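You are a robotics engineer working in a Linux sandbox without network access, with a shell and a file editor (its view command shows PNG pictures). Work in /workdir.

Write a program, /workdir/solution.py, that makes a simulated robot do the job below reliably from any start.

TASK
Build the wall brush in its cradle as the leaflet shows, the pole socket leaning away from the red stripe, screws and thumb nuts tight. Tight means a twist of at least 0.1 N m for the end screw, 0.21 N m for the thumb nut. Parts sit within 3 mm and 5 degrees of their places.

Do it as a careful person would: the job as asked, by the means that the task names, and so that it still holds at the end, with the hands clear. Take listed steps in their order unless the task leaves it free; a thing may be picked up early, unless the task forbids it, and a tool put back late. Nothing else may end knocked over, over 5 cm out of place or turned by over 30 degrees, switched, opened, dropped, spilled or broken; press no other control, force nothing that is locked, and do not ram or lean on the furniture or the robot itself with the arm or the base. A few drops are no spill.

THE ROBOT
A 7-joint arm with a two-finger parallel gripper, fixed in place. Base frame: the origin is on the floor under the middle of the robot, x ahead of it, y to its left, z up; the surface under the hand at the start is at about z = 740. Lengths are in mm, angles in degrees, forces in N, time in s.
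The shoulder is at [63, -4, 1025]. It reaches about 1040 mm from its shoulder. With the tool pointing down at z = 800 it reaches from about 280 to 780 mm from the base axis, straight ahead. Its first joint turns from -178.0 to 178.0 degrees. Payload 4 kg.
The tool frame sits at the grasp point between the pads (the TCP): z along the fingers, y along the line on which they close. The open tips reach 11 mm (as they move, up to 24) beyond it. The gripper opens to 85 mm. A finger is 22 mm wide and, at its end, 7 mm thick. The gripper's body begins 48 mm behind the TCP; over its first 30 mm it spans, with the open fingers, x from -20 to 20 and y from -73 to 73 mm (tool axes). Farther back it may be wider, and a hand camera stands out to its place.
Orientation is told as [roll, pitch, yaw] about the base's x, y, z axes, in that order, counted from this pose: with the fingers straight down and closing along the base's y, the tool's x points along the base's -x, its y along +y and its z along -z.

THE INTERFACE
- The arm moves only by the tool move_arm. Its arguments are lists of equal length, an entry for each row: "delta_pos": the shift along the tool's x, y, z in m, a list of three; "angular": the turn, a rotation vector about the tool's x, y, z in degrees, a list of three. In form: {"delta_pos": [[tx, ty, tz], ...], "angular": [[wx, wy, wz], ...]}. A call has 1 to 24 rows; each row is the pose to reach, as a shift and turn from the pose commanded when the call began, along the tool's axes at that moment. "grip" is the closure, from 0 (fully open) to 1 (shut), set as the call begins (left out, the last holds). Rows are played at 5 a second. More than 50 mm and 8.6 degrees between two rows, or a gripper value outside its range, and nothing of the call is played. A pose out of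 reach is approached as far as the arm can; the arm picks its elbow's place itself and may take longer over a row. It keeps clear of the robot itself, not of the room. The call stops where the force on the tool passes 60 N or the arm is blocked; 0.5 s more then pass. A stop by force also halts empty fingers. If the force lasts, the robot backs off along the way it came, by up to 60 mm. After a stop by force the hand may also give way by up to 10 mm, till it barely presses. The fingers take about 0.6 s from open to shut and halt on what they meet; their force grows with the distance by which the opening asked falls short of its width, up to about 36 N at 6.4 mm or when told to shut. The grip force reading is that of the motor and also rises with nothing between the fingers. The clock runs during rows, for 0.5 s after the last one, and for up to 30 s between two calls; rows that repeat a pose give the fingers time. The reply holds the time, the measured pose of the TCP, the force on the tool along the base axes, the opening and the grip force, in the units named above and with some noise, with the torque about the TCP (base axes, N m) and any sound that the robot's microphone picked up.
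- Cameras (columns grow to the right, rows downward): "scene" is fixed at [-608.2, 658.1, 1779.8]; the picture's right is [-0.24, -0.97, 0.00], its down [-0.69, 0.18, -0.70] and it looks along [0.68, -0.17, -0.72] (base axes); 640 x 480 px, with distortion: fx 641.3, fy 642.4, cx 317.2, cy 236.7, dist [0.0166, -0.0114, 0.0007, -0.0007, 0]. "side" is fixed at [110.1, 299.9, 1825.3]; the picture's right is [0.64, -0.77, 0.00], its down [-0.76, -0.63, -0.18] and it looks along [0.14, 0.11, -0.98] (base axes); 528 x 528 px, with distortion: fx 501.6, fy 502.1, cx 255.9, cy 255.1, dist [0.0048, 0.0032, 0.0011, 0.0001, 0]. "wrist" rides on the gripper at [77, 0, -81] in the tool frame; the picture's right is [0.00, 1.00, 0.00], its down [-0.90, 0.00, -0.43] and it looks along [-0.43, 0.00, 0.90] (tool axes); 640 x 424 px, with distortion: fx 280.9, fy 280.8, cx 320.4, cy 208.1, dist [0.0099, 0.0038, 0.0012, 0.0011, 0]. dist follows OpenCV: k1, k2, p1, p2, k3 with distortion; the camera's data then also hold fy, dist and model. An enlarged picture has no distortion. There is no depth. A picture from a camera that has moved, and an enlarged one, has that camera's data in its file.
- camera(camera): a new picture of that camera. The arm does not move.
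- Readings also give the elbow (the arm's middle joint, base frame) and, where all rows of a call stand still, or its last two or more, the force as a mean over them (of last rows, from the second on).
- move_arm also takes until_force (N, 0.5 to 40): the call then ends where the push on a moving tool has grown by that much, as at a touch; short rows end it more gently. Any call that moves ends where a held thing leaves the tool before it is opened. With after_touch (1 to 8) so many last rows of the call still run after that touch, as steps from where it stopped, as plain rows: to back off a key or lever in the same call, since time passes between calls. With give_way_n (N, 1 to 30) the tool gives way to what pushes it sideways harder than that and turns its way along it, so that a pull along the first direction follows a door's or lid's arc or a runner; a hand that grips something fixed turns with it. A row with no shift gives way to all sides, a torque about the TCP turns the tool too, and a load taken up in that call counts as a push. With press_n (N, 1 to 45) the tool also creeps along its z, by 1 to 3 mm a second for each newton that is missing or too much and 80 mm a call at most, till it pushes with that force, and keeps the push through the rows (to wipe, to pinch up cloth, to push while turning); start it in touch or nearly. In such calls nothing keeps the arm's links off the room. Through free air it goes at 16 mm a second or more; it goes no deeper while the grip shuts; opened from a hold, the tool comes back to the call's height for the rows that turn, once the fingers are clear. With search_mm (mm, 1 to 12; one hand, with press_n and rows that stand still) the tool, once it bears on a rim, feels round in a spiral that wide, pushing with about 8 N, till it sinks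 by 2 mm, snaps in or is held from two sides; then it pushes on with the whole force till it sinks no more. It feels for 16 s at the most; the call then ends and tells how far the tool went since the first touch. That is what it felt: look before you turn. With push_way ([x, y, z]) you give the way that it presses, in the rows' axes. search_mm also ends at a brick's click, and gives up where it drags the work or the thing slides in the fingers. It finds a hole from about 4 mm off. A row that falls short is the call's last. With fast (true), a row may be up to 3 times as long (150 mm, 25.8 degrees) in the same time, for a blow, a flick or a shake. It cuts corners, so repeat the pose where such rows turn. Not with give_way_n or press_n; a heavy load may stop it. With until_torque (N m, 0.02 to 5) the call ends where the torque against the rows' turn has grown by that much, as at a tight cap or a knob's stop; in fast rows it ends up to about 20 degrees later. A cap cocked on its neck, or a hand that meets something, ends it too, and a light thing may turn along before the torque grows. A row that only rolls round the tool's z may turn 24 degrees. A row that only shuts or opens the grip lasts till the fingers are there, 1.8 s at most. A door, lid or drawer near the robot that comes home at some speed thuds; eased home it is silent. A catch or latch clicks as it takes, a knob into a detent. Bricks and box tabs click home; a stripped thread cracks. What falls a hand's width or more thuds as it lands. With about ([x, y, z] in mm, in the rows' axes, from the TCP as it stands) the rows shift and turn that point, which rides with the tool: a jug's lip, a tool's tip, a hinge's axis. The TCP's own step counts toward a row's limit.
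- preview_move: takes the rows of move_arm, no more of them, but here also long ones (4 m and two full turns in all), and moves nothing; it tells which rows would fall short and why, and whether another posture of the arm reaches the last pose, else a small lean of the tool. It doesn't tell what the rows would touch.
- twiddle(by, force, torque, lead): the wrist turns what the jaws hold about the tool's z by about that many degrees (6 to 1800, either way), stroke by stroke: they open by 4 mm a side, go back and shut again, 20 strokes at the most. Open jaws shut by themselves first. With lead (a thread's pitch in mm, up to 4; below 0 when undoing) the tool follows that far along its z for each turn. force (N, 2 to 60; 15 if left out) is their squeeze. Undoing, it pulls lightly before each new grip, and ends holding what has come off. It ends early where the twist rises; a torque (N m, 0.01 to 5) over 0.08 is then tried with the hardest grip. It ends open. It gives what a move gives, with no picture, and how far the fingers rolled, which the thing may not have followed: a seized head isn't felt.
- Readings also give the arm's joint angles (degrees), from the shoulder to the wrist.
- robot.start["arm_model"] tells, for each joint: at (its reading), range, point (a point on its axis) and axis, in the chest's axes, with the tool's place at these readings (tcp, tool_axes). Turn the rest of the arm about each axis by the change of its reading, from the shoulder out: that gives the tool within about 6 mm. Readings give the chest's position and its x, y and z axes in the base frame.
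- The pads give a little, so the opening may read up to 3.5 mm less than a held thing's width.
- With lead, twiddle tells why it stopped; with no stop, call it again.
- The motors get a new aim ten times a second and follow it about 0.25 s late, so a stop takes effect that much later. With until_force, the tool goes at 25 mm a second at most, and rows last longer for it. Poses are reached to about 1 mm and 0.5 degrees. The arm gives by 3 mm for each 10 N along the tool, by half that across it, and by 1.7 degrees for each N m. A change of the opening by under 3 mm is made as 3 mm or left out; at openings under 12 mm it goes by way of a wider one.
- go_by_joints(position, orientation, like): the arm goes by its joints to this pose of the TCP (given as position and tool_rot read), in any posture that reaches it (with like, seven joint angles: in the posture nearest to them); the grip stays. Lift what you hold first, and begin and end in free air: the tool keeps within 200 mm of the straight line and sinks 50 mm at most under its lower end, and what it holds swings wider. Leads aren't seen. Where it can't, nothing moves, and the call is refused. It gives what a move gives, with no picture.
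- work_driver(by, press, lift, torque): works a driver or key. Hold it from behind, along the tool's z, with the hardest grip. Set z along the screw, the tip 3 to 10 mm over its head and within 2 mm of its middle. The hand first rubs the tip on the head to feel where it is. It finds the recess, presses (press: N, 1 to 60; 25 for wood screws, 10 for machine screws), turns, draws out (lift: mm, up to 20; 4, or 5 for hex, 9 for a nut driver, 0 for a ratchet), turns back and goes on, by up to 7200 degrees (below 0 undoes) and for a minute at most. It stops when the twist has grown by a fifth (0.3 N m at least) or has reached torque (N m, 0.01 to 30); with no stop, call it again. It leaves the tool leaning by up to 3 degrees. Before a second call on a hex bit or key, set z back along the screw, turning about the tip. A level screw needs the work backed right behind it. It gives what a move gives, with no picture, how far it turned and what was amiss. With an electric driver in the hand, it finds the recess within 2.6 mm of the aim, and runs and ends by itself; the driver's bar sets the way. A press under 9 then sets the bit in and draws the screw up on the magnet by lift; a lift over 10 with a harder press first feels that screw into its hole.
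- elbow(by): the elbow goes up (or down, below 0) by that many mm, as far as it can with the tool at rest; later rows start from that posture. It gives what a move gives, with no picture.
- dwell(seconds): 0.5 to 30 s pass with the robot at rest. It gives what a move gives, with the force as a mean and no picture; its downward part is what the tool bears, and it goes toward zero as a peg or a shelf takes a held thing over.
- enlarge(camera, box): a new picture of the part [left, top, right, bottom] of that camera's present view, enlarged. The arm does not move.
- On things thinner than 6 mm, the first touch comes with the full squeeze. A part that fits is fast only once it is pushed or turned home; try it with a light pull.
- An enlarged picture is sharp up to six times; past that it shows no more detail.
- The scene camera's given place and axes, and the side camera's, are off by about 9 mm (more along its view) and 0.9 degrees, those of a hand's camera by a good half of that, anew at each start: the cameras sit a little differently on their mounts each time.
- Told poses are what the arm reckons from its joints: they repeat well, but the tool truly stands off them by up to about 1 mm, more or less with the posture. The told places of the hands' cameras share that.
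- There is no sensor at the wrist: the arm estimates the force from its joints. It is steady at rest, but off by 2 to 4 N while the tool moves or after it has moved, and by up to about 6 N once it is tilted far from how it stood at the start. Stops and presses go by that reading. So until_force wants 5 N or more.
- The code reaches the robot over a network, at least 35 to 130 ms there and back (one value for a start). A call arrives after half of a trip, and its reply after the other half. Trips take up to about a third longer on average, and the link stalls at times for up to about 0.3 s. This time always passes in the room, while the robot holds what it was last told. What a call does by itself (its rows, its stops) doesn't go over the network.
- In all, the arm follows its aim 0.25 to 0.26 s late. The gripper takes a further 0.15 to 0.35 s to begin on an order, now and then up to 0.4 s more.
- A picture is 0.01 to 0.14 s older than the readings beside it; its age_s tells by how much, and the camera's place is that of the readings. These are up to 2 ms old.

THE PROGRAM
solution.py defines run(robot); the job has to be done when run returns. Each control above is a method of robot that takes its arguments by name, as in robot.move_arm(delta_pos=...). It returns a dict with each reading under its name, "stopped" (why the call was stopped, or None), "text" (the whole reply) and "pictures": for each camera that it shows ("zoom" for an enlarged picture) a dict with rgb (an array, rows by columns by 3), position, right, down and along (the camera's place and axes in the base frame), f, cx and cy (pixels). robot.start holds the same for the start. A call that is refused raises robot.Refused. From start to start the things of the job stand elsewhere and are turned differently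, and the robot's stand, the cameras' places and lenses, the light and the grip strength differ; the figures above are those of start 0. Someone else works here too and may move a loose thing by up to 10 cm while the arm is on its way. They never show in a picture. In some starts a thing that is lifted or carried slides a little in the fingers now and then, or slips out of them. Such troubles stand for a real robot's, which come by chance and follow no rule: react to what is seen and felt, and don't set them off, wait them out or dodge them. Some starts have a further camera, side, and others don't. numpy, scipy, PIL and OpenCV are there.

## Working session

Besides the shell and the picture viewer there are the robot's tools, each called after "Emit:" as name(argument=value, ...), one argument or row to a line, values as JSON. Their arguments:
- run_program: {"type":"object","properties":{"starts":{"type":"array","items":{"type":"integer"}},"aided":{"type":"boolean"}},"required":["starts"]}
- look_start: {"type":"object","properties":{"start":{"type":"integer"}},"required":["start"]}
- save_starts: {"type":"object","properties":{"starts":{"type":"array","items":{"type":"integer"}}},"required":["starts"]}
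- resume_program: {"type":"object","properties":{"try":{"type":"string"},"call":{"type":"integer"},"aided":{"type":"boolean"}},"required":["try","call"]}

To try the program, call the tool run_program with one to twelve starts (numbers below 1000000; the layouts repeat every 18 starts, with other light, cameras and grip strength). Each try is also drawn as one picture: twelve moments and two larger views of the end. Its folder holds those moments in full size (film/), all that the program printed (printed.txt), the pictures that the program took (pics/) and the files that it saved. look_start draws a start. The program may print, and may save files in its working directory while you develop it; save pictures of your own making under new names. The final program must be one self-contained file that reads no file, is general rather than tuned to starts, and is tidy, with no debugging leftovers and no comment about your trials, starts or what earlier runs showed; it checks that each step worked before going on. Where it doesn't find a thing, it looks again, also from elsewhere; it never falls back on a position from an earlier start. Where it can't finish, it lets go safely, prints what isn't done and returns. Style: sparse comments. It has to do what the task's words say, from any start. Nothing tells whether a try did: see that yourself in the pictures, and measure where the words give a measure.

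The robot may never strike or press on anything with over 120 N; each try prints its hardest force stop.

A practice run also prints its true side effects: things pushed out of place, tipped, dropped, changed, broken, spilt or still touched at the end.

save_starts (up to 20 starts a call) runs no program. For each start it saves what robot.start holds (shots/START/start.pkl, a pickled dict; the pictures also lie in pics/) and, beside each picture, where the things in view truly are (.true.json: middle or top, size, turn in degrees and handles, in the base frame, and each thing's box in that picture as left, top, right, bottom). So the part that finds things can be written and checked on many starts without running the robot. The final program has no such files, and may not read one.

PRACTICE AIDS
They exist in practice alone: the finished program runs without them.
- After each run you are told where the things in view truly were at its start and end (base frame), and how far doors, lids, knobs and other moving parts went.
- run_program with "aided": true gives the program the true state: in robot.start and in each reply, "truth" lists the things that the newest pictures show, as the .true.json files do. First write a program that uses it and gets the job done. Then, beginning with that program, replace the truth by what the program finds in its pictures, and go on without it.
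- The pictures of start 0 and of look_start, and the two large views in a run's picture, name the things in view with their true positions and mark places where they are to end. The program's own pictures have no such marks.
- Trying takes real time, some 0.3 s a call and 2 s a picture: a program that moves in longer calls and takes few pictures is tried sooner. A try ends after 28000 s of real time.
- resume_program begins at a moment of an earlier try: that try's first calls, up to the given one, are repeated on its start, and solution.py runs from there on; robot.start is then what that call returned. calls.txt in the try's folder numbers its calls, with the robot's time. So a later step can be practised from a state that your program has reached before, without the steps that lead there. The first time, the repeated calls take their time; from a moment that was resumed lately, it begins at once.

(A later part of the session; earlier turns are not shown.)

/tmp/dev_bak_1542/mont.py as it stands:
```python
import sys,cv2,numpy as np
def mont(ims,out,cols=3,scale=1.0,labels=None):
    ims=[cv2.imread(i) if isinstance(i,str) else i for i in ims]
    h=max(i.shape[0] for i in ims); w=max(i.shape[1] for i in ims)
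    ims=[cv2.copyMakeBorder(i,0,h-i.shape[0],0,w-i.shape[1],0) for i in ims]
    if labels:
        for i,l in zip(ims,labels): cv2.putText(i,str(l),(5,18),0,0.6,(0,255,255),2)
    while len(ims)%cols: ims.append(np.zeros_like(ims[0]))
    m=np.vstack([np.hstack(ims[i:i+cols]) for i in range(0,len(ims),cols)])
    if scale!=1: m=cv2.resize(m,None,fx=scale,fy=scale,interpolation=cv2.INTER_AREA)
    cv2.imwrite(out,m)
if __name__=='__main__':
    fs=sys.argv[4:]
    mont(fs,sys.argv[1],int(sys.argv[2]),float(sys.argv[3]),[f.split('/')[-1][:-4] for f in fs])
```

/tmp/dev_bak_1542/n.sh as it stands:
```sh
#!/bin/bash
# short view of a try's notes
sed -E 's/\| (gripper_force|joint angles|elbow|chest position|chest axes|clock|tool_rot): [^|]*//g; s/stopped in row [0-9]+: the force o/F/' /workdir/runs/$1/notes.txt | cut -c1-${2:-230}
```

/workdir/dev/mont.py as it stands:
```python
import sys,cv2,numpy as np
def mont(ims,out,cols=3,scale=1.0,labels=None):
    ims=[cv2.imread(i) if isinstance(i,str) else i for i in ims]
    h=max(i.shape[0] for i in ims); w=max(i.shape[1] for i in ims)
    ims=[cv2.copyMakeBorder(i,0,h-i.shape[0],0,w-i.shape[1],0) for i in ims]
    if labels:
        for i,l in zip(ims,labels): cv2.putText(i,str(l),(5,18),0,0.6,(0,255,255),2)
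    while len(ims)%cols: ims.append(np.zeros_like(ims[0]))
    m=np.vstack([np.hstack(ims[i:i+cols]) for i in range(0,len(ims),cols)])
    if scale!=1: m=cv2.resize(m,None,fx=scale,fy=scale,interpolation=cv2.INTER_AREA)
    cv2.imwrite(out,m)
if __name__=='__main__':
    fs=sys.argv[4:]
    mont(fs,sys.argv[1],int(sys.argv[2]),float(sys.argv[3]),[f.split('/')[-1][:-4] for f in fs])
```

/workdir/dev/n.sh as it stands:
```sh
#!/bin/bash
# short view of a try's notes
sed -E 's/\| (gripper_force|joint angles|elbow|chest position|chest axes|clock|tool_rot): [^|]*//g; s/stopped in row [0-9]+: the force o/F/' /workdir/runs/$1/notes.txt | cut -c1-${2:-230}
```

Emit:
run_program(
  starts=[37,38,39,41,42,61,45,49,51,52,48,54],
  aided=true,
)

```text
start 37: the program ran to its end; ended at 1631 s after 561 calls; force stops 0; side effects: none; picture: runs/023_start37/film.png
truly, at the start (base frame, mm): brush frame middle [284.0, 291.0, 758.0], turned -50.0 degrees; vinyl bristle block middle [32.0, 610.0, 764.0], turned 39.0 degrees; concrete bristle block middle [124.0, 563.0, 764.0], turned 98.0 degrees; grout bristle block middle [190.0, 618.0, 764.0], turned -47.0 degrees; concrete bristle block middle [291.0, 627.0, 764.0], turned -8.0 degrees; vinyl bristle block middle [180.0, 494.0, 764.0], turned 112.0 degrees; brush back middle [476.0, 505.0, 758.0], turned -50.0 degrees; pole socket middle [693.0, 365.0, 788.0], turned -84.0 degrees; end screw middle [310.0, 396.0, 744.0], turned 17.0 degrees; thumb nut middle [489.0, 127.0, 749.0], turned 70.0 degrees; end screw middle [393.0, 315.0, 744.0], turned -27.0 degrees; thumb nut middle [612.0, 267.0, 749.0], turned -104.0 degrees; frame rest middle [284.0, 291.0, 746.0], turned -50.0 degrees
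truly, at the end (base frame, mm): brush frame middle [400.0, 399.0, 786.0], turned 135.0 degrees; concrete bristle block middle [433.0, 364.0, 778.0], turned -45.0 degrees; grout bristle block middle [399.0, 398.0, 778.0], turned 135.0 degrees; concrete bristle block middle [365.0, 432.0, 778.0], turned -45.0 degrees; vinyl bristle block middle [332.0, 466.0, 778.0], turned -45.0 degrees; brush back middle [399.0, 398.0, 810.0], turned 135.0 degrees; pole socket middle [408.0, 409.0, 855.0], turned -45.0 degrees; end screw middle [304.0, 495.0, 798.0], turned 115.0 degrees; thumb nut middle [437.0, 360.0, 824.0], turned 167.0 degrees; end screw middle [496.0, 302.0, 798.0], turned 104.0 degrees; thumb nut middle [360.0, 436.0, 824.0], turned -139.0 degrees; frame rest middle [284.0, 291.0, 746.0], turned -50.0 degrees; screw block middle [552.0, 198.0, 749.0], turned -45.0 degrees; leaflet middle [544.0, 667.0, 873.0], turned -43.0 degrees; cross screwdriver middle [593.0, 45.0, 841.0], turned 27.0 degrees
The brush is built.

start 38: the program ran to its end; ended at 1557 s after 510 calls; force stops 0; side effects: none; picture: runs/023_start38/film.png
truly, at the start (base frame, mm): brush frame middle [375.0, 327.0, 758.0], turned -46.0 degrees; vinyl bristle block middle [187.0, 451.0, 764.0], turned 76.0 degrees; concrete bristle block middle [219.0, 528.0, 764.0], turned 63.0 degrees; grout bristle block middle [180.0, 625.0, 764.0], turned -88.0 degrees; concrete bristle block middle [304.0, 591.0, 764.0], turned 63.0 degrees; vinyl bristle block middle [384.0, 652.0, 764.0], turned 101.0 degrees; brush back middle [541.0, 507.0, 758.0], turned -42.0 degrees; pole socket middle [785.0, 342.0, 788.0], turned 68.0 degrees; end screw middle [654.0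, 501.0, 744.0], turned 77.0 degrees; thumb nut middle [344.0, 253.0, 749.0], turned -137.0 degrees; end screw middle [487.0, 148.0, 744.0], turned 41.0 degrees; thumb nut middle [540.0, 194.0, 749.0], turned 126.0 degrees; frame rest middle [375.0, 327.0, 746.0], turned -46.0 degrees
truly, at the end (base frame, mm): brush frame middle [470.0, 399.0, 786.0], turned -45.0 degrees; vinyl bristle block middle [538.0, 331.0, 778.0], turned -45.0 degrees; concrete bristle block middle [505.0, 365.0, 778.0], turned -45.0 degrees; grout bristle block middle [470.0, 398.0, 778.0], turned 135.0 degrees; concrete bristle block middle [436.0, 432.0, 778.0], turned -45.0 degrees; vinyl bristle block middle [402.0, 466.0, 778.0], turned -45.0 degrees; brush back middle [470.0, 400.0, 810.0], turned -45.0 degrees; pole socket middle [481.0, 411.0, 855.0], turned -45.0 degrees; end screw middle [374.0, 495.0, 798.0], turned 113.0 degrees; thumb nut middle [432.0, 438.0, 824.0], turned -173.0 degrees; end screw middle [567.0, 303.0, 798.0], turned 113.0 degrees; thumb nut middle [508.0, 361.0, 824.0], turned -109.0 degrees; frame rest middle [375.0, 327.0, 746.0], turned -46.0 degrees; screw block middle [622.0, 198.0, 749.0], turned -45.0 degrees; leaflet middle [640.0, 701.0, 873.0], turned -46.0 degrees; cross screwdriver middle [667.0, 16.0, 841.0], turned 72.0 degrees
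The brush is built.

start 39: the program ran to its end; ended at 1886 s after 610 calls; force stops 0; side effects: none; picture: runs/023_start39/film.png
truly, at the start (base frame, mm): brush frame middle [399.0, 253.0, 758.0], turned -42.0 degrees; vinyl bristle block middle [309.0, 567.0, 764.0], turned -18.0 degrees; concrete bristle block middle [183.0, 538.0, 764.0], turned 14.0 degrees; grout bristle block middle [180.0, 687.0, 764.0], turned 157.0 degrees; concrete bristle block middle [315.0, 660.0, 764.0], turned 100.0 degrees; vinyl bristle block middle [270.0, 465.0, 764.0], turned -119.0 degrees; brush back middle [532.0, 466.0, 758.0], turned -46.0 degrees; pole socket middle [843.0, 345.0, 788.0], turned 44.0 degrees; end screw middle [435.0, 306.0, 744.0], turned -121.0 degrees; thumb nut middle [589.0, 133.0, 749.0], turned 78.0 degrees; end screw middle [712.0, 223.0, 744.0], turned 124.0 degrees; thumb nut middle [699.0, 312.0, 749.0], turned 125.0 degrees; frame rest middle [399.0, 253.0, 746.0], turned -42.0 degrees
truly, at the end (base frame, mm): brush frame middle [470.0, 399.0, 786.0], turned -45.0 degrees; vinyl bristle block middle [538.0, 331.0, 778.0], turned -45.0 degrees; concrete bristle block middle [504.0, 364.0, 778.0], turned -45.0 degrees; grout bristle block middle [470.0, 398.0, 778.0], turned 135.0 degrees; concrete bristle block middle [436.0, 432.0, 778.0], turned -45.0 degrees; vinyl bristle block middle [402.0, 466.0, 778.0], turned 135.0 degrees; brush back middle [470.0, 399.0, 810.0], turned 135.0 degrees; pole socket middle [480.0, 408.0, 855.0], turned -45.0 degrees; end screw middle [374.0, 495.0, 798.0], turned 142.0 degrees; thumb nut middle [508.0, 361.0, 824.0], turned 143.0 degrees; end screw middle [567.0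, 303.0, 798.0], turned -103.0 degrees; thumb nut middle [432.0, 437.0, 824.0], turned 89.0 degrees; frame rest middle [399.0, 253.0, 746.0], turned -42.0 degrees; screw block middle [622.0, 198.0, 749.0], turned -45.0 degrees; leaflet middle [686.0, 649.0, 873.0], turned -51.0 degrees; cross screwdriver middle [710.0, 76.0, 841.0], turned 55.0 degrees
tightening the screw at 136 mm: the screw did not come tight
The brush is built.

start 41: the program ran to its end; ended at 692 s after 390 calls; force stops 0; side effects: none; picture: runs/023_start41/film.png
truly, at the start (base frame, mm): brush frame middle [325.0, 412.0, 757.0], turned 122.0 degrees; vinyl bristle block middle [68.0, 643.0, 764.0], turned 150.0 degrees; concrete bristle block middle [157.0, 553.0, 764.0], turned 117.0 degrees; grout bristle block middle [336.0, 664.0, 764.0], turned 52.0 degrees; concrete bristle block middle [524.0, 666.0, 764.0], turned 165.0 degrees; vinyl bristle block middle [246.0, 704.0, 764.0], turned -99.0 degrees; brush back middle [519.0, 573.0, 758.0], turned 135.0 degrees; pole socket middle [772.0, 427.0, 788.0], turned 179.0 degrees; end screw middle [521.0, 253.0, 744.0], turned -3.0 degrees; thumb nut middle [542.0, 173.0, 749.0], turned 71.0 degrees; end screw middle [436.0, 259.0, 744.0], turned 28.0 degrees; thumb nut middle [574.0, 228.0, 749.0], turned -37.0 degrees; frame rest middle [354.0, 387.0, 746.0], turned -32.0 degrees
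truly, at the end (base frame, mm): brush frame middle [471.0, 470.0, 786.0], turned -45.0 degrees; vinyl bristle block middle [538.0, 402.0, 778.0], turned -45.0 degrees; concrete bristle block middle [504.0, 436.0, 778.0], turned -45.0 degrees; grout bristle block middle [470.0, 470.0, 778.0], turned -45.0 degrees; concrete bristle block middle [436.0, 504.0, 778.0], turned -45.0 degrees; vinyl bristle block middle [403.0, 537.0, 778.0], turned 136.0 degrees; brush back middle [470.0, 470.0, 810.0], turned -45.0 degrees; pole socket middle [772.0, 427.0, 788.0], turned 179.0 degrees; end screw middle [374.0, 566.0, 803.0], turned 155.0 degrees; thumb nut middle [542.0, 173.0, 749.0], turned 71.0 degrees; end screw middle [355.0, 367.0, 753.0], turned -46.0 degrees; thumb nut middle [574.0, 228.0, 749.0], turned -37.0 degrees; cross screwdriver middle [675.0, 146.0, 841.0], turned 67.0 degrees; tool block middle [675.0, 147.0, 775.0], turned 67.0 degrees; screw block middle [622.0, 269.0, 749.0], turned -45.0 degrees
the frame: it slipped from the fingers
the black block at -48 mm: it slipped from the fingers
the white block at 96 mm: it slipped from the fingers
the screw at -136 mm: it slipped from the fingers
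the screw at 136 mm: the screw cannot be reached
the screw at 136 mm: the screw cannot be reached
the screw at 136 mm: the screw cannot be reached
the screw at 136 mm: the screw cannot be reached
the screw at 136 mm: the screw cannot be reached
the screw at 136 mm: the screw cannot be reached
Not done: the screw at 136 mm

start 42: the program ran to its end; ended at 1848 s after 651 calls; force stops 0; side effects: none; picture: runs/023_start42/film.png
truly, at the start (base frame, mm): brush frame middle [272.0, 343.0, 758.0], turned -45.0 degrees; vinyl bristle block middle [171.0, 549.0, 764.0], turned 115.0 degrees; concrete bristle block middle [272.0, 441.0, 764.0], turned 146.0 degrees; grout bristle block middle [112.0, 804.0, 764.0], turned -151.0 degrees; concrete bristle block middle [-52.0, 635.0, 764.0], turned 164.0 degrees; vinyl bristle block middle [88.0, 526.0, 764.0], turned -91.0 degrees; brush back middle [471.0, 514.0, 758.0], turned -59.0 degrees; pole socket middle [631.0, 326.0, 788.0], turned 9.0 degrees; end screw middle [518.0, 77.0, 744.0], turned -66.0 degrees; thumb nut middle [194.0, 330.0, 749.0], turned 115.0 degrees; end screw middle [485.0, 135.0, 744.0], turned 67.0 degrees; thumb nut middle [440.0, 237.0, 749.0], turned -118.0 degrees; frame rest middle [272.0, 343.0, 746.0], turned -45.0 degrees
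truly, at the end (base frame, mm): brush frame middle [364.0, 434.0, 786.0], turned 135.0 degrees; vinyl bristle block middle [295.0, 502.0, 778.0], turned -45.0 degrees; concrete bristle block middle [329.0, 468.0, 778.0], turned -45.0 degrees; grout bristle block middle [363.0, 434.0, 778.0], turned 135.0 degrees; concrete bristle block middle [397.0, 400.0, 778.0], turned 135.0 degrees; vinyl bristle block middle [431.0, 367.0, 778.0], turned 135.0 degrees; brush back middle [362.0, 434.0, 810.0], turned 135.0 degrees; pole socket middle [373.0, 446.0, 855.0], turned -45.0 degrees; end screw middle [460.0, 338.0, 798.0], turned -114.0 degrees; thumb nut middle [324.0, 472.0, 824.0], turned -69.0 degrees; end screw middle [267.0, 530.0, 798.0], turned 154.0 degrees; thumb nut middle [401.0, 396.0, 824.0], turned 36.0 degrees; frame rest middle [272.0, 343.0, 746.0], turned -45.0 degrees; screw block middle [516.0, 233.0, 749.0], turned -45.0 degrees; leaflet middle [597.0, 660.0, 873.0], turned -45.0 degrees; cross screwdriver middle [646.0, 103.0, 841.0], turned 14.0 degrees
the black block at -48 mm: the fingers met something at the black block
tightening the screw at 136 mm: the screw did not come tight
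The brush is built.

start 61: the program ran to its end; ended at 1862 s after 583 calls; force stops 0; side effects: none; picture: runs/023_start61/film.png
truly, at the start (base frame, mm): brush frame middle [327.0, 211.0, 752.0], turned 134.0 degrees; vinyl bristle block middle [222.0, 550.0, 764.0], turned 137.0 degrees; concrete bristle block middle [330.0, 533.0, 764.0], turned -129.0 degrees; grout bristle block middle [369.0, 653.0, 764.0], turned -56.0 degrees; concrete bristle block middle [118.0, 496.0, 764.0], turned -84.0 degrees; vinyl bristle block middle [301.0, 607.0, 764.0], turned 26.0 degrees; brush back middle [520.0, 438.0, 758.0], turned 118.0 degrees; pole socket middle [787.0, 172.0, 788.0], turned -125.0 degrees; end screw middle [704.0, 327.0, 744.0], turned 161.0 degrees; thumb nut middle [478.0, 72.0, 749.0], turned 48.0 degrees; end screw middle [545.0, 49.0, 744.0], turned -127.0 degrees; thumb nut middle [677.0, 227.0, 749.0], turned 58.0 degrees; frame rest middle [378.0, 237.0, 746.0], turned -45.0 degrees
truly, at the end (base frame, mm): brush frame middle [471.0, 328.0, 786.0], turned -45.0 degrees; vinyl bristle block middle [538.0, 261.0, 778.0], turned -45.0 degrees; concrete bristle block middle [436.0, 362.0, 778.0], turned 135.0 degrees; grout bristle block middle [470.0, 328.0, 778.0], turned 136.0 degrees; concrete bristle block middle [505.0, 295.0, 778.0], turned 135.0 degrees; vinyl bristle block middle [402.0, 396.0, 778.0], turned -45.0 degrees; brush back middle [470.0, 328.0, 810.0], turned -45.0 degrees; pole socket middle [481.0, 338.0, 855.0], turned -45.0 degrees; end screw middle [374.0, 424.0, 798.0], turned 46.0 degrees; thumb nut middle [508.0, 290.0, 824.0], turned 157.0 degrees; end screw middle [567.0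, 233.0, 798.0], turned 105.0 degrees; thumb nut middle [432.0, 367.0, 824.0], turned 35.0 degrees; frame rest middle [378.0, 237.0, 746.0], turned -45.0 degrees; screw block middle [622.0, 127.0, 749.0], turned -45.0 degrees; leaflet middle [686.0, 592.0, 873.0], turned -58.0 degrees; cross screwdriver middle [707.0, 11.0, 841.0], turned 66.0 degrees
the screw at -136 mm: it slipped from the fingers
the socket: the fingers did not close on the socket
The brush is built.

start 45: the program ran to its end; ended at 237 s after 128 calls; force stops 4, the hardest at 67 N; side effects: wb tools pz was pushed out of place; picture: runs/023_start45/film.png
truly, at the start (base frame, mm): brush frame middle [368.0, 371.0, 756.0], turned 0.0 degrees; vinyl bristle block middle [219.0, 463.0, 764.0], turned 104.0 degrees; concrete bristle block middle [150.0, 504.0, 764.0], turned 57.0 degrees; grout bristle block middle [169.0, 761.0, 764.0], turned 159.0 degrees; concrete bristle block middle [289.0, 747.0, 764.0], turned -43.0 degrees; vinyl bristle block middle [134.0, 620.0, 764.0], turned 35.0 degrees; brush back middle [450.0, 591.0, 758.0], turned 130.0 degrees; pole socket middle [779.0, 317.0, 788.0], turned 14.0 degrees; end screw middle [665.0, 285.0, 744.0], turned -116.0 degrees; thumb nut middle [511.0, 181.0, 749.0], turned 108.0 degrees; end screw middle [537.0, 147.0, 744.0], turned 34.0 degrees; thumb nut middle [483.0, 255.0, 749.0], turned 131.0 degrees; cross screwdriver middle [706.0, 104.0, 841.0], turned 33.0 degrees; tool block middle [708.0, 104.0, 775.0], turned 33.0 degrees; screw block middle [587.0, 233.0, 749.0], turned -45.0 degrees; frame rest middle [343.0, 343.0, 746.0], turned -45.0 degrees
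truly, at the end (base frame, mm): brush frame middle [622.0, 120.0, 746.0], turned 70.0 degrees; vinyl bristle block middle [219.0, 463.0, 764.0], turned 104.0 degrees; concrete bristle block middle [150.0, 504.0, 764.0], turned 57.0 degrees; grout bristle block middle [169.0, 761.0, 764.0], turned 159.0 degrees; concrete bristle block middle [289.0, 747.0, 764.0], turned -43.0 degrees; vinyl bristle block middle [134.0, 620.0, 764.0], turned 35.0 degrees; brush back middle [450.0, 591.0, 758.0], turned 130.0 degrees; pole socket middle [779.0, 317.0, 788.0], turned 14.0 degrees; end screw middle [665.0, 285.0, 744.0], turned -116.0 degrees; thumb nut middle [511.0, 181.0, 749.0], turned 108.0 degrees; end screw middle [537.0, 147.0, 744.0], turned 34.0 degrees; thumb nut middle [483.0, 255.0, 749.0], turned 131.0 degrees; cross screwdriver middle [722.0, 105.0, 841.0], turned 87.0 degrees; tool block middle [725.0, 104.0, 775.0], turned 20.0 degrees; screw block middle [587.0, 233.0, 749.0], turned -45.0 degrees; frame rest middle [343.0, 343.0, 746.0], turned -45.0 degrees
the frame: the frame did not go home
recovering: the hand met something on its way
recovering: the hand met something on its way
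recovering: the hand met something on its way
recovering: the hand met something on its way
the frame: the fingers met something at the frame
the frame: the fingers met something at the frame
the frame: the fingers met something at the frame
the frame: the fingers met something at the frame
the frame: the fingers met something at the frame
Not done: the frame

start 49: the program ran to its end; ended at 4449 s after 2345 calls; force stops 0; side effects: wb tools pz on the floor; picture: runs/023_start49/film.png
truly, at the start (base frame, mm): brush frame middle [386.0, 250.0, 758.0], turned -40.0 degrees; vinyl bristle block middle [237.0, 386.0, 764.0], turned -108.0 degrees; concrete bristle block middle [136.0, 536.0, 764.0], turned 42.0 degrees; grout bristle block middle [477.0, 651.0, 764.0], turned 90.0 degrees; concrete bristle block middle [296.0, 606.0, 764.0], turned 38.0 degrees; vinyl bristle block middle [411.0, 584.0, 764.0], turned 75.0 degrees; brush back middle [566.0, 408.0, 758.0], turned -54.0 degrees; pole socket middle [770.0, 105.0, 788.0], turned -157.0 degrees; end screw middle [517.0, 89.0, 744.0], turned -85.0 degrees; thumb nut middle [746.0, 236.0, 749.0], turned 179.0 degrees; end screw middle [663.0, 31.0, 744.0], turned -130.0 degrees; thumb nut middle [363.0, 156.0, 749.0], turned 147.0 degrees; screw block middle [622.0, 127.0, 749.0], turned -45.0 degrees; frame rest middle [386.0, 250.0, 746.0], turned -40.0 degrees; cross screwdriver middle [676.0, -54.0, 841.0], turned 53.0 degrees; leaflet middle [758.0, 509.0, 873.0], turned -45.0 degrees
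truly, at the end (base frame, mm): brush frame middle [469.0, 329.0, 786.0], turned -45.0 degrees; vinyl bristle block middle [402.0, 397.0, 778.0], turned 135.0 degrees; concrete bristle block middle [503.0, 295.0, 778.0], turned -45.0 degrees; grout bristle block middle [469.0, 329.0, 778.0], turned -45.0 degrees; concrete bristle block middle [435.0, 363.0, 778.0], turned -45.0 degrees; vinyl bristle block middle [536.0, 261.0, 778.0], turned 135.0 degrees; brush back middle [468.0, 329.0, 810.0], turned 134.0 degrees; pole socket middle [770.0, 105.0, 788.0], turned -157.0 degrees; end screw middle [373.0, 425.0, 798.0], turned 96.0 degrees; thumb nut middle [746.0, 236.0, 749.0], turned 179.0 degrees; end screw middle [565.0, 233.0, 798.0], turned -117.0 degrees; thumb nut middle [363.0, 156.0, 749.0], turned 147.0 degrees; tool block middle [677.0, -53.0, 775.0], turned 53.0 degrees; screw block middle [622.0, 127.0, 749.0], turned -45.0 degrees
the black block at 48 mm: it slipped from the fingers
the black block at 48 mm: the bristles missed the window
the black block at 48 mm: the bristles missed the window
tightening the screw at 136 mm: the screwdriver is not seen in the fingers
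recovering: the screwdriver is not seen in the fingers
recovering: the screwdriver is not seen in the fingers
recovering: the screwdriver is not seen in the fingers
recovering: the screwdriver is not seen in the fingers
tightening the screw at 136 mm: the screwdriver could not be taken
tightening the screw at 136 mm: the screwdriver could not be taken
tightening the screw at 136 mm: the screwdriver could not be taken
tightening the screw at 136 mm: the screwdriver could not be taken
tightening the screw at 136 mm: the screwdriver could not be taken
Not done: tightening the screw at 136 mm

start 51: the program ran to its end; ended at 1806 s after 599 calls; force stops 0; side effects: none; picture: runs/023_start51/film.png
truly, at the start (base frame, mm): brush frame middle [363.0, 334.0, 758.0], turned -41.0 degrees; vinyl bristle block middle [422.0, 704.0, 764.0], turned -21.0 degrees; concrete bristle block middle [355.0, 550.0, 764.0], turned -49.0 degrees; grout bristle block middle [211.0, 526.0, 764.0], turned -175.0 degrees; concrete bristle block middle [233.0, 701.0, 764.0], turned 63.0 degrees; vinyl bristle block middle [337.0, 649.0, 764.0], turned 151.0 degrees; brush back middle [565.0, 530.0, 758.0], turned -36.0 degrees; pole socket middle [700.0, 329.0, 788.0], turned -112.0 degrees; end screw middle [474.0, 503.0, 744.0], turned 164.0 degrees; thumb nut middle [587.0, 379.0, 749.0], turned 58.0 degrees; end screw middle [822.0, 214.0, 744.0], turned -33.0 degrees; thumb nut middle [560.0, 113.0, 749.0], turned 145.0 degrees; frame rest middle [378.0, 308.0, 746.0], turned -45.0 degrees; screw block middle [622.0, 198.0, 749.0], turned -45.0 degrees; cross screwdriver middle [701.0, 134.0, 841.0], turned 47.0 degrees
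truly, at the end (base frame, mm): brush frame middle [471.0, 399.0, 786.0], turned -45.0 degrees; vinyl bristle block middle [537.0, 331.0, 778.0], turned -45.0 degrees; concrete bristle block middle [436.0, 433.0, 778.0], turned -45.0 degrees; grout bristle block middle [470.0, 399.0, 778.0], turned 135.0 degrees; concrete bristle block middle [504.0, 365.0, 778.0], turned -45.0 degrees; vinyl bristle block middle [403.0, 467.0, 778.0], turned 135.0 degrees; brush back middle [470.0, 398.0, 810.0], turned 134.0 degrees; pole socket middle [481.0, 408.0, 855.0], turned -46.0 degrees; end screw middle [375.0, 496.0, 798.0], turned 134.0 degrees; thumb nut middle [432.0, 437.0, 824.0], turned 0.0 degrees; end screw middle [566.0, 302.0, 798.0], turned 95.0 degrees; thumb nut middle [508.0, 360.0, 824.0], turned -85.0 degrees; frame rest middle [378.0, 308.0, 746.0], turned -45.0 degrees; screw block middle [622.0, 198.0, 749.0], turned -45.0 degrees; cross screwdriver middle [700.0, 134.0, 841.0], turned 47.0 degrees; leaflet middle [707.0, 648.0, 873.0], turned -41.0 degrees
the back: it slipped from the fingers
The brush is built.

start 52: the program ran to its end; ended at 2201 s after 640 calls; force stops 0; side effects: none; picture: runs/023_start52/film.png
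truly, at the start (base frame, mm): brush frame middle [250.0, 385.0, 758.0], turned 125.0 degrees; vinyl bristle block middle [62.0, 592.0, 764.0], turned 56.0 degrees; concrete bristle block middle [-9.0, 749.0, 764.0], turned 137.0 degrees; grout bristle block middle [101.0, 532.0, 764.0], turned -146.0 degrees; concrete bristle block middle [264.0, 707.0, 764.0], turned -166.0 degrees; vinyl bristle block middle [198.0, 815.0, 764.0], turned -58.0 degrees; brush back middle [475.0, 552.0, 758.0], turned 133.0 degrees; pole socket middle [614.0, 322.0, 788.0], turned -46.0 degrees; end screw middle [434.0, 180.0, 744.0], turned -175.0 degrees; thumb nut middle [606.0, 230.0, 749.0], turned -54.0 degrees; end screw middle [339.0, 207.0, 744.0], turned -111.0 degrees; thumb nut middle [638.0, 445.0, 749.0], turned -40.0 degrees; cross screwdriver middle [580.0, 134.0, 841.0], turned 44.0 degrees; screw block middle [481.0, 269.0, 749.0], turned -45.0 degrees; tool block middle [581.0, 135.0, 775.0], turned 44.0 degrees; frame rest middle [237.0, 378.0, 746.0], turned -45.0 degrees
truly, at the end (base frame, mm): brush frame middle [328.0, 470.0, 786.0], turned -45.0 degrees; vinyl bristle block middle [260.0, 538.0, 778.0], turned -45.0 degrees; concrete bristle block middle [362.0, 437.0, 778.0], turned 135.0 degrees; grout bristle block middle [328.0, 470.0, 778.0], turned 135.0 degrees; concrete bristle block middle [294.0, 504.0, 778.0], turned 135.0 degrees; vinyl bristle block middle [396.0, 403.0, 778.0], turned 135.0 degrees; brush back middle [329.0, 469.0, 810.0], turned -45.0 degrees; pole socket middle [339.0, 481.0, 855.0], turned -45.0 degrees; end screw middle [425.0, 375.0, 798.0], turned 134.0 degrees; thumb nut middle [367.0, 431.0, 824.0], turned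 24.0 degrees; end screw middle [232.0, 566.0, 798.0], turned 125.0 degrees; thumb nut middle [291.0, 508.0, 824.0], turned 117.0 degrees; frame rest middle [237.0, 378.0, 746.0], turned -45.0 degrees; screw block middle [481.0, 269.0, 749.0], turned -45.0 degrees; leaflet middle [581.0, 737.0, 873.0], turned -50.0 degrees; cross screwdriver middle [579.0, 134.0, 841.0], turned 44.0 degrees
tightening the screw at -136 mm: the screw did not come tight
The brush is built.

start 48: the program ran to its end; ended at 1616 s after 538 calls; force stops 0; side effects: none; picture: runs/023_start48/film.png
truly, at the start (base frame, mm): brush frame middle [361.0, 242.0, 758.0], turned 122.0 degrees; vinyl bristle block middle [277.0, 605.0, 764.0], turned 21.0 degrees; concrete bristle block middle [54.0, 535.0, 764.0], turned 150.0 degrees; grout bristle block middle [230.0, 671.0, 764.0], turned -153.0 degrees; concrete bristle block middle [198.0, 390.0, 764.0], turned 131.0 degrees; vinyl bristle block middle [443.0, 589.0, 764.0], turned -105.0 degrees; brush back middle [457.0, 456.0, 758.0], turned -45.0 degrees; pole socket middle [750.0, 385.0, 788.0], turned 36.0 degrees; end screw middle [700.0, 240.0, 744.0], turned 98.0 degrees; thumb nut middle [536.0, 60.0, 749.0], turned 80.0 degrees; end screw middle [761.0, 61.0, 744.0], turned 100.0 degrees; thumb nut middle [630.0, 259.0, 749.0], turned -12.0 degrees; frame rest middle [398.0, 221.0, 746.0], turned -41.0 degrees; screw block middle [587.0, 163.0, 749.0], turned -45.0 degrees
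truly, at the end (base frame, mm): brush frame middle [435.0, 365.0, 786.0], turned -45.0 degrees; vinyl bristle block middle [501.0, 297.0, 778.0], turned -45.0 degrees; concrete bristle block middle [468.0, 331.0, 778.0], turned 135.0 degrees; grout bristle block middle [434.0, 365.0, 778.0], turned 135.0 degrees; concrete bristle block middle [400.0, 399.0, 778.0], turned 135.0 degrees; vinyl bristle block middle [367.0, 433.0, 778.0], turned -45.0 degrees; brush back middle [434.0, 364.0, 810.0], turned -45.0 degrees; pole socket middle [446.0, 374.0, 855.0], turned -46.0 degrees; end screw middle [339.0, 461.0, 798.0], turned 114.0 degrees; thumb nut middle [472.0, 325.0, 824.0], turned -168.0 degrees; end screw middle [530.0, 268.0, 798.0], turned -93.0 degrees; thumb nut middle [397.0, 402.0, 824.0], turned 16.0 degrees; frame rest middle [398.0, 221.0, 746.0], turned -41.0 degrees; screw block middle [587.0, 163.0, 749.0], turned -45.0 degrees; leaflet middle [603.0, 662.0, 873.0], turned -40.0 degrees; cross screwdriver middle [662.0, 18.0, 841.0], turned 75.0 degrees
the back: it slipped from the fingers
The brush is built.

start 54: the program ran to its end; ended at 646 s after 379 calls; force stops 0; side effects: none; picture: runs/023_start54/film.png
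truly, at the start (base frame, mm): brush frame middle [269.0, 416.0, 756.0], turned -97.0 degrees; vinyl bristle block middle [109.0, 766.0, 764.0], turned -71.0 degrees; concrete bristle block middle [152.0, 620.0, 764.0], turned 30.0 degrees; grout bristle block middle [74.0, 546.0, 764.0], turned -140.0 degrees; concrete bristle block middle [70.0, 640.0, 764.0], turned -22.0 degrees; vinyl bristle block middle [269.0, 762.0, 764.0], turned -131.0 degrees; brush back middle [448.0, 543.0, 758.0], turned -29.0 degrees; pole socket middle [657.0, 241.0, 788.0], turned 66.0 degrees; end screw middle [378.0, 308.0, 744.0], turned 86.0 degrees; thumb nut middle [424.0, 222.0, 749.0], turned -158.0 degrees; end screw middle [504.0, 199.0, 744.0], turned -138.0 degrees; thumb nut middle [402.0, 162.0, 749.0], turned 50.0 degrees
truly, at the end (base frame, mm): brush frame middle [330.0, 470.0, 786.0], turned -45.0 degrees; vinyl bristle block middle [398.0, 402.0, 778.0], turned 135.0 degrees; concrete bristle block middle [296.0, 504.0, 778.0], turned -45.0 degrees; grout bristle block middle [330.0, 470.0, 778.0], turned 135.0 degrees; concrete bristle block middle [364.0, 436.0, 778.0], turned -45.0 degrees; vinyl bristle block middle [262.0, 538.0, 778.0], turned 135.0 degrees; brush back middle [331.0, 470.0, 810.0], turned -45.0 degrees; pole socket middle [657.0, 241.0, 788.0], turned 66.0 degrees; end screw middle [234.0, 566.0, 803.0], turned -168.0 degrees; thumb nut middle [424.0, 222.0, 749.0], turned -158.0 degrees; end screw middle [421.0, 382.0, 811.0], turned -165.0 degrees; thumb nut middle [402.0, 162.0, 749.0], turned 50.0 degrees; cross screwdriver middle [556.0, 122.0, 841.0], turned 51.0 degrees; tool block middle [557.0, 123.0, 775.0], turned 51.0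 degrees; screw block middle [481.0, 269.0, 749.0], turned -45.0 degrees
finding the cradle: the arm did not get to its goal
the screw at 136 mm: the screw does not stand in its hole
the screw at 136 mm: the screw cannot be reached
the screw at 136 mm: the screw cannot be reached
the screw at 136 mm: the screw cannot be reached
the screw at 136 mm: the screw cannot be reached
the screw at 136 mm: the screw cannot be reached
Not done: the screw at 136 mm
```

```bash
cd /workdir; dev/n.sh 023_start45 260 | head -60
```

```text
38 calibrated [-0.5 -3.1 -5.  -1.  -0.7 -0.2] [431.4 435.7 740.    0.    0.  -44.8] 0.77 8
38 chart tool block [0.4, 0.32, 0.21, 0.2] 
38 chart back [0.83, 0.58, 0.57] [true [ 4.7  3.2 -9.4] y-1 t0]
38 chart frame [0.64, 0.42, 0.41, 0.35] [true [  3.2   0.7 -11. ] y0 t1]
38 chart socket [0.54, 0.33, 0.32, 0.23] [true [0.6 0.  0.3] y-1 t0]
38 chart yellow block [0.57, 0.23, 0.16, 0.13] [true [ 2.   0.3 -0. ] y-0 t0]
38 chart white block [0.6, 0.57, 0.42, 0.33, 0.26] [true [-0.1  1.2 -0. ] y0 t0] [true [ 1.9  4.5 -0. ] y0 t0]
38 chart frame rest [0.58, 0.33, 0.25] [true [4.3 2.1 0. ] y0 t0]
38 chart black block [0.67, 0.63, 0.39, 0.25, 0.23] [true [ 1.2  5.  -0. ] y-0 t0] [true [ 0.6  0.7 -0. ] y0 t0]
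38 chart screw block [0.64, 0.45, 0.37, 0.29] [true [ 3.6  0.9 -0. ] y0 t0]
38 chart thumb nut [0.51, 0.49, 0.21, 0.12, 0.11] [true [4.9 0.9 0.5] y-0 t0] [true [4.9 2.2 0.5] y-0 t0]
38 chart screw [0.5, 0.23, 0.22, 0.22, 0.21] [true [ 1.9  0.8 -1.3] y121 t82] [true [ 5.3  4.8 -1.3] y179 t82]
38 == done finding the cradle 54.20 20
38 plan frame (0, 16, array([ 0. ,  0. , 22.9,  0. ,  0. ,  0. ]))
47 sight frame 0.97 [-1.5  0.3 -4.1 -2.3 -0.5  0. ] [true [ 4.8 -0.1 -7. ] y0 t1]
50 pick frame 49.90 36.90 [-0.5  0.4  2. ] [ 0.2 -0.3 -0.1  0.2  0.1  0.2]
52 hold frame 0.96 [-0.3  0.8  0.1  0.1  0.1  0.1] 0.96 [-0.3  0.9  0.1  0.5  0.1  0.1] [true [ 5.3 -0.9 -6.5] y0 t1]
55 hold frame 0.96 [-0.  -0.   0.1  0.1  0.1  0. ] 0.96 [-0.   0.   0.1  0.6  0.1  0. ] [true [ 3.9 -4.5 -6.6] y0 t1]
61 lower frame Fn [-0.6  1.7  0.5] [-0.4  1.   9.6  0.1  0.3 -0.2]
62 stopped stopped in row 2: it sank and bears again, or is held from two sides; the commanded pose is now the measured one
62 feel clock: 116.8 | position: [430.7, 438.8, 809.2] | the tool went since the first touch: [-0.6, 1.9, -2.8] | stopped in row 2: it sank and bears again, or is held from two sides; the commanded pose is now the measured one [-0.9 -0.9  1.3] [-3.   2.2  6.4 
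64 hold frame 0.96 [ 0.1 -0.   0.4 -0.  -1.  -0.2] 0.99 [ 0.1 -0.   0.4  0.1 -1.1 -0.2] [true [ 3.3 -4.  -6.8] y-0 t0]
67 lower frame Fn [-0.1  1.9  1.6] [-1.5  1.4  6.7 -0.2  0.5 -0.2]
68 feel clock: 139.8 | position: [430.6, 438.3, 808.6] | joints allow a turn about the tool's z of: [300.0, -130.0] | the tool went since the first touch: [-0.6, 1.6, -0.6] 
70 hold frame 0.97 [ 0.3  0.1  0.6 -0.  -0.7  0.8] 0.97 [ 0.3  0.1  0.6 -0.1 -0.7  0.8] [true [ 3.4 -3.7 -6.9] y-0 t0]
70 TROUBLE the frame the frame did not go home 
77 stopped Fn the tool passed its limit at 60 N (the readings are from after the stop); the commanded pose is now the measured one
77 TROUBLE recovering the hand met something on its way 
79 stopped Fn the tool passed its limit at 65 N (the readings are from after the stop); the commanded pose is now the measured one
79 TROUBLE recovering the hand met something on its way 
81 stopped Fn the tool passed its limit at 67 N (the readings are from after the stop); the commanded pose is now the measured one
81 TROUBLE recovering the hand met something on its way 
83 stopped Fn the tool passed its limit at 66 N (the readings are from after the stop); the commanded pose is now the measured one
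83 TROUBLE recovering the hand met something on its way 
86 == done recovery 175.60 24
86 plan frame (0, 16, array([ 0. ,  0. , 22.9,  0. ,  0. ,  0. ]))
89 sight frame 0.22 [ -1.  -14.2  -3.5 -28.7   0.9 -11. ] [true [-41.7   6.  -62.8] y1 t180]
91 recognise [(0.87, 0, array([620., 120.])), (0.59, 0, array([637., 165.])), (0.53, 0, array([626., 140.])), (0.51, 0, array([612.,  99.]))]
91 plan frame (0, 16, array([ 0. ,  0. , 22.9,  0. ,  0. ,  0. ]))
95 sight frame 0.99 [-3.4  1.3 -0.2 -0.5  0.3 -0. ] [true [ 4.3  3.1 -6.1] y1 t180]
97 TROUBLE the frame the fingers met something at the frame 
100 recognise [(0.85, 0, array([620., 119.])), (0.53, 0, array([613., 102.])), (0.52, 0, array([628., 140.])), (0.48, 0, array([594.,  49.]))]
100 == done recovery 193.60 27
100 plan frame (0, 16, array([ 0. ,  0. , 22.9,  0. ,  0. ,  0. ]))
102 sight frame 0.99 [-3.1  1.2 -0.2 -0.6  0.3 -0.1] [true [ 4.2  3.2 -6.2] y1 t180]
104 TROUBLE the frame the fingers met something at the frame 
107 recognise [(0.85, 0, array([620., 119.])), (0.52, 0, array([628., 140.])), (0.51, 0, array([612., 103.])), (0.48, 0, array([594.,  50.]))]
107 == done recovery 204.40 29
107 plan frame (0, 16, array([ 0. ,  0. , 22.9,  0. ,  0. ,  0. ]))
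109 sight frame 0.99 [-3.   1.2  0.1 -0.4  0.3 -0. ] [true [ 3.8  3.1 -6.4] y0 t180]
111 TROUBLE the frame the fingers met something at the frame 
114 recognise [(0.85, 0, array([620., 120.])), (0.59, 0, array([604.,  75.])), (0.53, 0, array([628., 141.])), (0.53, 0, array([614., 104.]))]
114 == done recovery 215.60 31
114 plan frame (0, 16, array([ 0. ,  0. , 22.9,  0. ,  0. ,  0. ]))
116 sight frame 0.99 [-3.7  1.6  0.1 -0.6  0.3 -0. ] [true [ 4.4  3.2 -6.4] y0 t180]
118 TROUBLE the frame the fingers met something at the frame 
121 recognise [(0.85, 0, array([620., 119.])), (0.59, 0, array([604.,  74.])), (0.52, 0, array([628., 140.])), (0.52, 0, array([612., 102.]))]
121 == done recovery 226.40 32
121 plan frame (0, 16, array([ 0. ,  0. , 22.9,  0. ,  0. ,  0. ]))
123 sight frame 0.99 [-3.3  1.6 -0.1 -0.3  0.3 -0. ] [true [ 4.3  3.1 -6.3] y1 t180]
```

View /workdir/runs/023_start45/film.png

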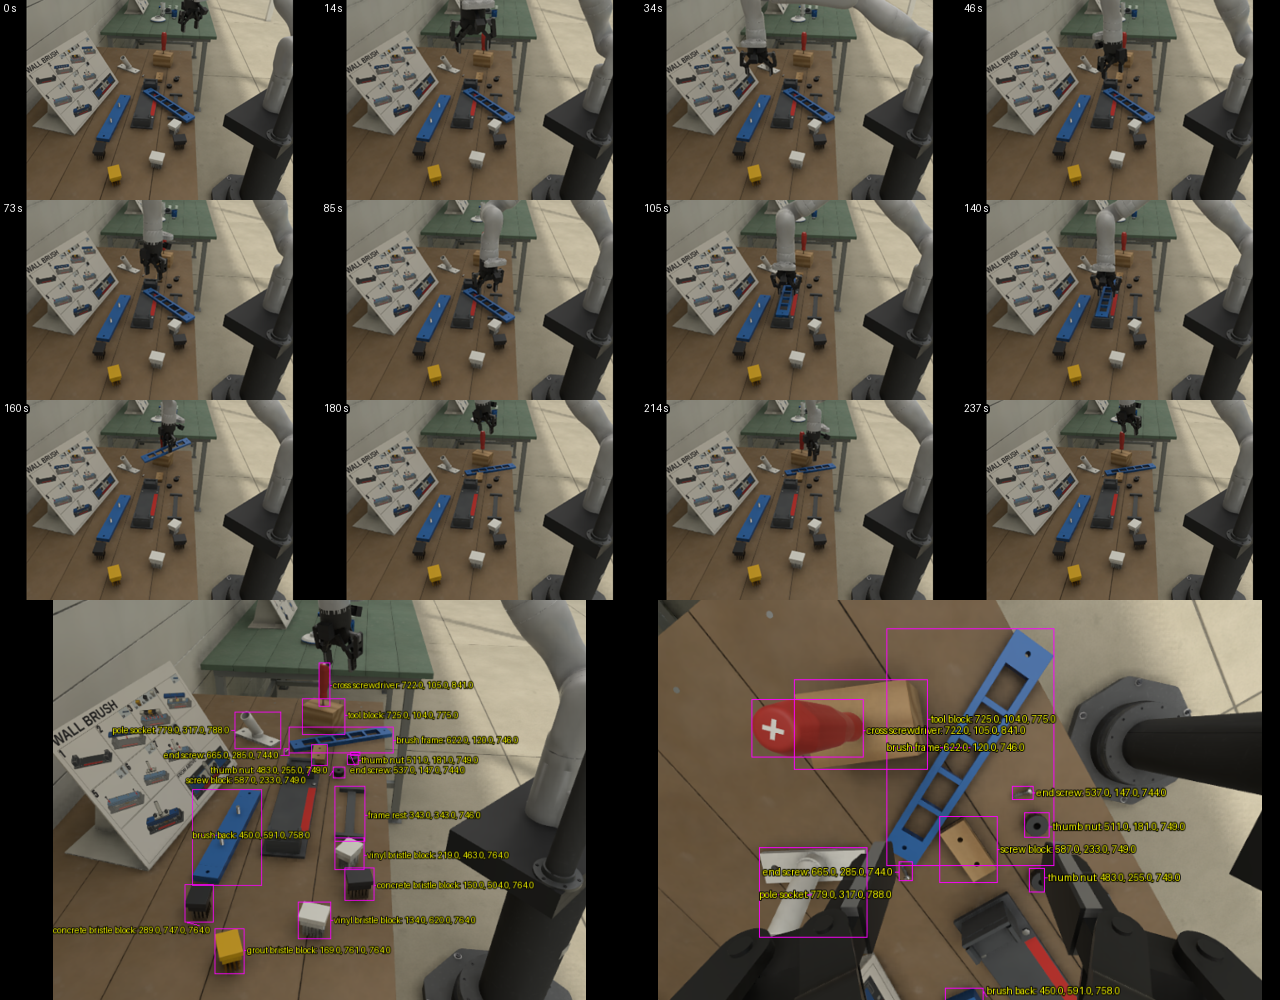

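```bash
cd /workdir; ls runs/023_start45/pics | head -40; grep -h calibrated runs/02[03]_*/notes.txt; for s in 37 38 39 41 42 61 45 49 51 52 48 54; do echo $s $(grep -h "chart tool block" runs/023_start$s/notes.txt | head -1); done; python3 dev/mont.py /tmp/m.png 4 0.5 $(ls runs/023_start45/pics/*zoom.png | head -15)
```

```text
000_scene.json
000_scene.png
000_side.json
000_side.png
000_wrist.json
000_wrist.png
005_zoom.json
005_zoom.png
007_zoom.json
007_zoom.png
009_zoom.json
009_zoom.png
012_zoom.json
012_zoom.png
014_zoom.json
014_zoom.png
016_zoom.json
016_zoom.png
020_zoom.json
020_zoom.png
025_zoom.json
025_zoom.png
028_zoom.json
028_zoom.png
030_zoom.json
030_zoom.png
034_zoom.json
034_zoom.png
036_zoom.json
036_zoom.png
040_zoom.json
040_zoom.png
042_zoom.json
042_zoom.png
046_zoom.json
046_zoom.png
058_zoom.json
058_zoom.png
064_zoom.json
064_zoom.png
37 calibrated [0.  1.6 2.  0.2 0.1 0.5] [399.2 398.  740.   -0.   -0.  -45. ] 1.00 8
34 calibrated [ 7.4  2.  -4.4 -0.3  0.4 -0.4] [471.3 398.2 740.   -0.   -0.  -45.1] 1.00 8
49 calibrated [-0.5  0.4 -5.6  0.  -0.2  0.1] [469.7 399.8 740.   -0.   -0.  -45.1] 0.99 8
40 calibrated [ 1.3 -3.8  1.2  0.5 -0.3 -0.3] [469.3 471.4 740.    0.    0.  -45. ] 0.99 7
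34 calibrated [-5.1  4.  11.8 -0.7  0.1 -0.2] [363.2 436.  740.    0.    0.  -45. ] 1.00 8
37 calibrated [ 2.3 -4.  -7.9 -0.3  0.6 -0.4] [469.  327.2 740.    0.    0.  -45. ] 1.00 8
34 calibrated [-0.2  1.5  0.2 -0.4  0.5 -0.2] [363.3 436.7 740.    0.    0.  -45. ] 1.00 8
36 calibrated [ 2.4  4.   0.6 -0.3  0.3 -0.3] [436.3 436.  740.   -0.   -0.  -45. ] 0.97 8
34 calibrated [-6.  -0.9 -3.7 -0.1 -0.1 -0. ] [398.5 400.8 740.    0.    0.  -45. ] 1.00 8
35 calibrated [-0.7 -0.5 -0.9  0.3  0.3  0.4] [471.2 398.9 740.    0.    0.  -45. ] 1.00 8
35 calibrated [ 5.8 -1.3  6.8 -0.5  0.1 -0.1] [469.4 398.8 740.    0.    0.  -45. ] 1.00 8
33 calibrated [-1.   1.5 -1.3  0.2  0.1 -0.2] [470.2 471.2 740.   -0.   -0.  -44.9] 1.00 7
34 calibrated [ 1.8 -1.8  7.9 -0.2  0.1  0.1] [364.9 434.7 740.   -0.   -0.  -45. ] 1.00 8
38 calibrated [-0.5 -3.1 -5.  -1.  -0.7 -0.2] [431.4 435.7 740.    0.    0.  -44.8] 0.77 8
35 calibrated [  0.7   4.3 -10.6   0.4  -0.4  -0. ] [435.2 364.7 740.    0.    0.  -44.9] 1.00 8
40 calibrated [ 4.6  3.6  3.9 -0.3  0.2 -0. ] [471.8 329.8 740.    0.    0.  -45. ] 1.00 8
35 calibrated [-3.4 -0.7 -9.2  0.1 -0.2  0.9] [469.6 398.7 740.    0.    0.  -45. ] 1.00 8
41 calibrated [-1.2  0.9 -4.1  0.1  0.7  0.1] [328.8 471.4 740.    0.   -0.  -44.9] 1.00 8
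45 calibrated [-1.  -0.2 -2.   0.6  0.1  0.1] [329.7 470.5 740.   -0.   -0.  -45. ] 0.98 8
36 calibrated [ 3.3  2.   0.3 -0.1 -0.1  0.3] [472.  328.1 740.    0.   -0.  -45.1] 1.00 8
37 34 chart tool block [0.83, 0.35, 0.33, 0.3]
38 35 chart tool block [0.79, 0.39, 0.36, 0.33]
39 35 chart tool block [0.8, 0.42, 0.31, 0.2]
41 33 chart tool block [0.79, 0.27, 0.16] [true [-0.2 -1.7 0. ] y-0 t0]
42 34 chart tool block [0.82, 0.31, 0.28, 0.21]
61 36 chart tool block [0.75, 0.26, 0.21, 0.15]
45 38 chart tool block [0.4, 0.32, 0.21, 0.2]
49 40 chart tool block [0.8, 0.42, 0.35, 0.34]
51 35 chart tool block [0.77, 0.41, 0.31, 0.3] [true [1.4 0.2 0. ] y-0 t0]
52 41 chart tool block [0.75, 0.2, 0.18, 0.17]
48 35 chart tool block [0.71, 0.36, 0.33, 0.32]
54 45 chart tool block [0.78, 0.33, 0.31, 0.17]
```

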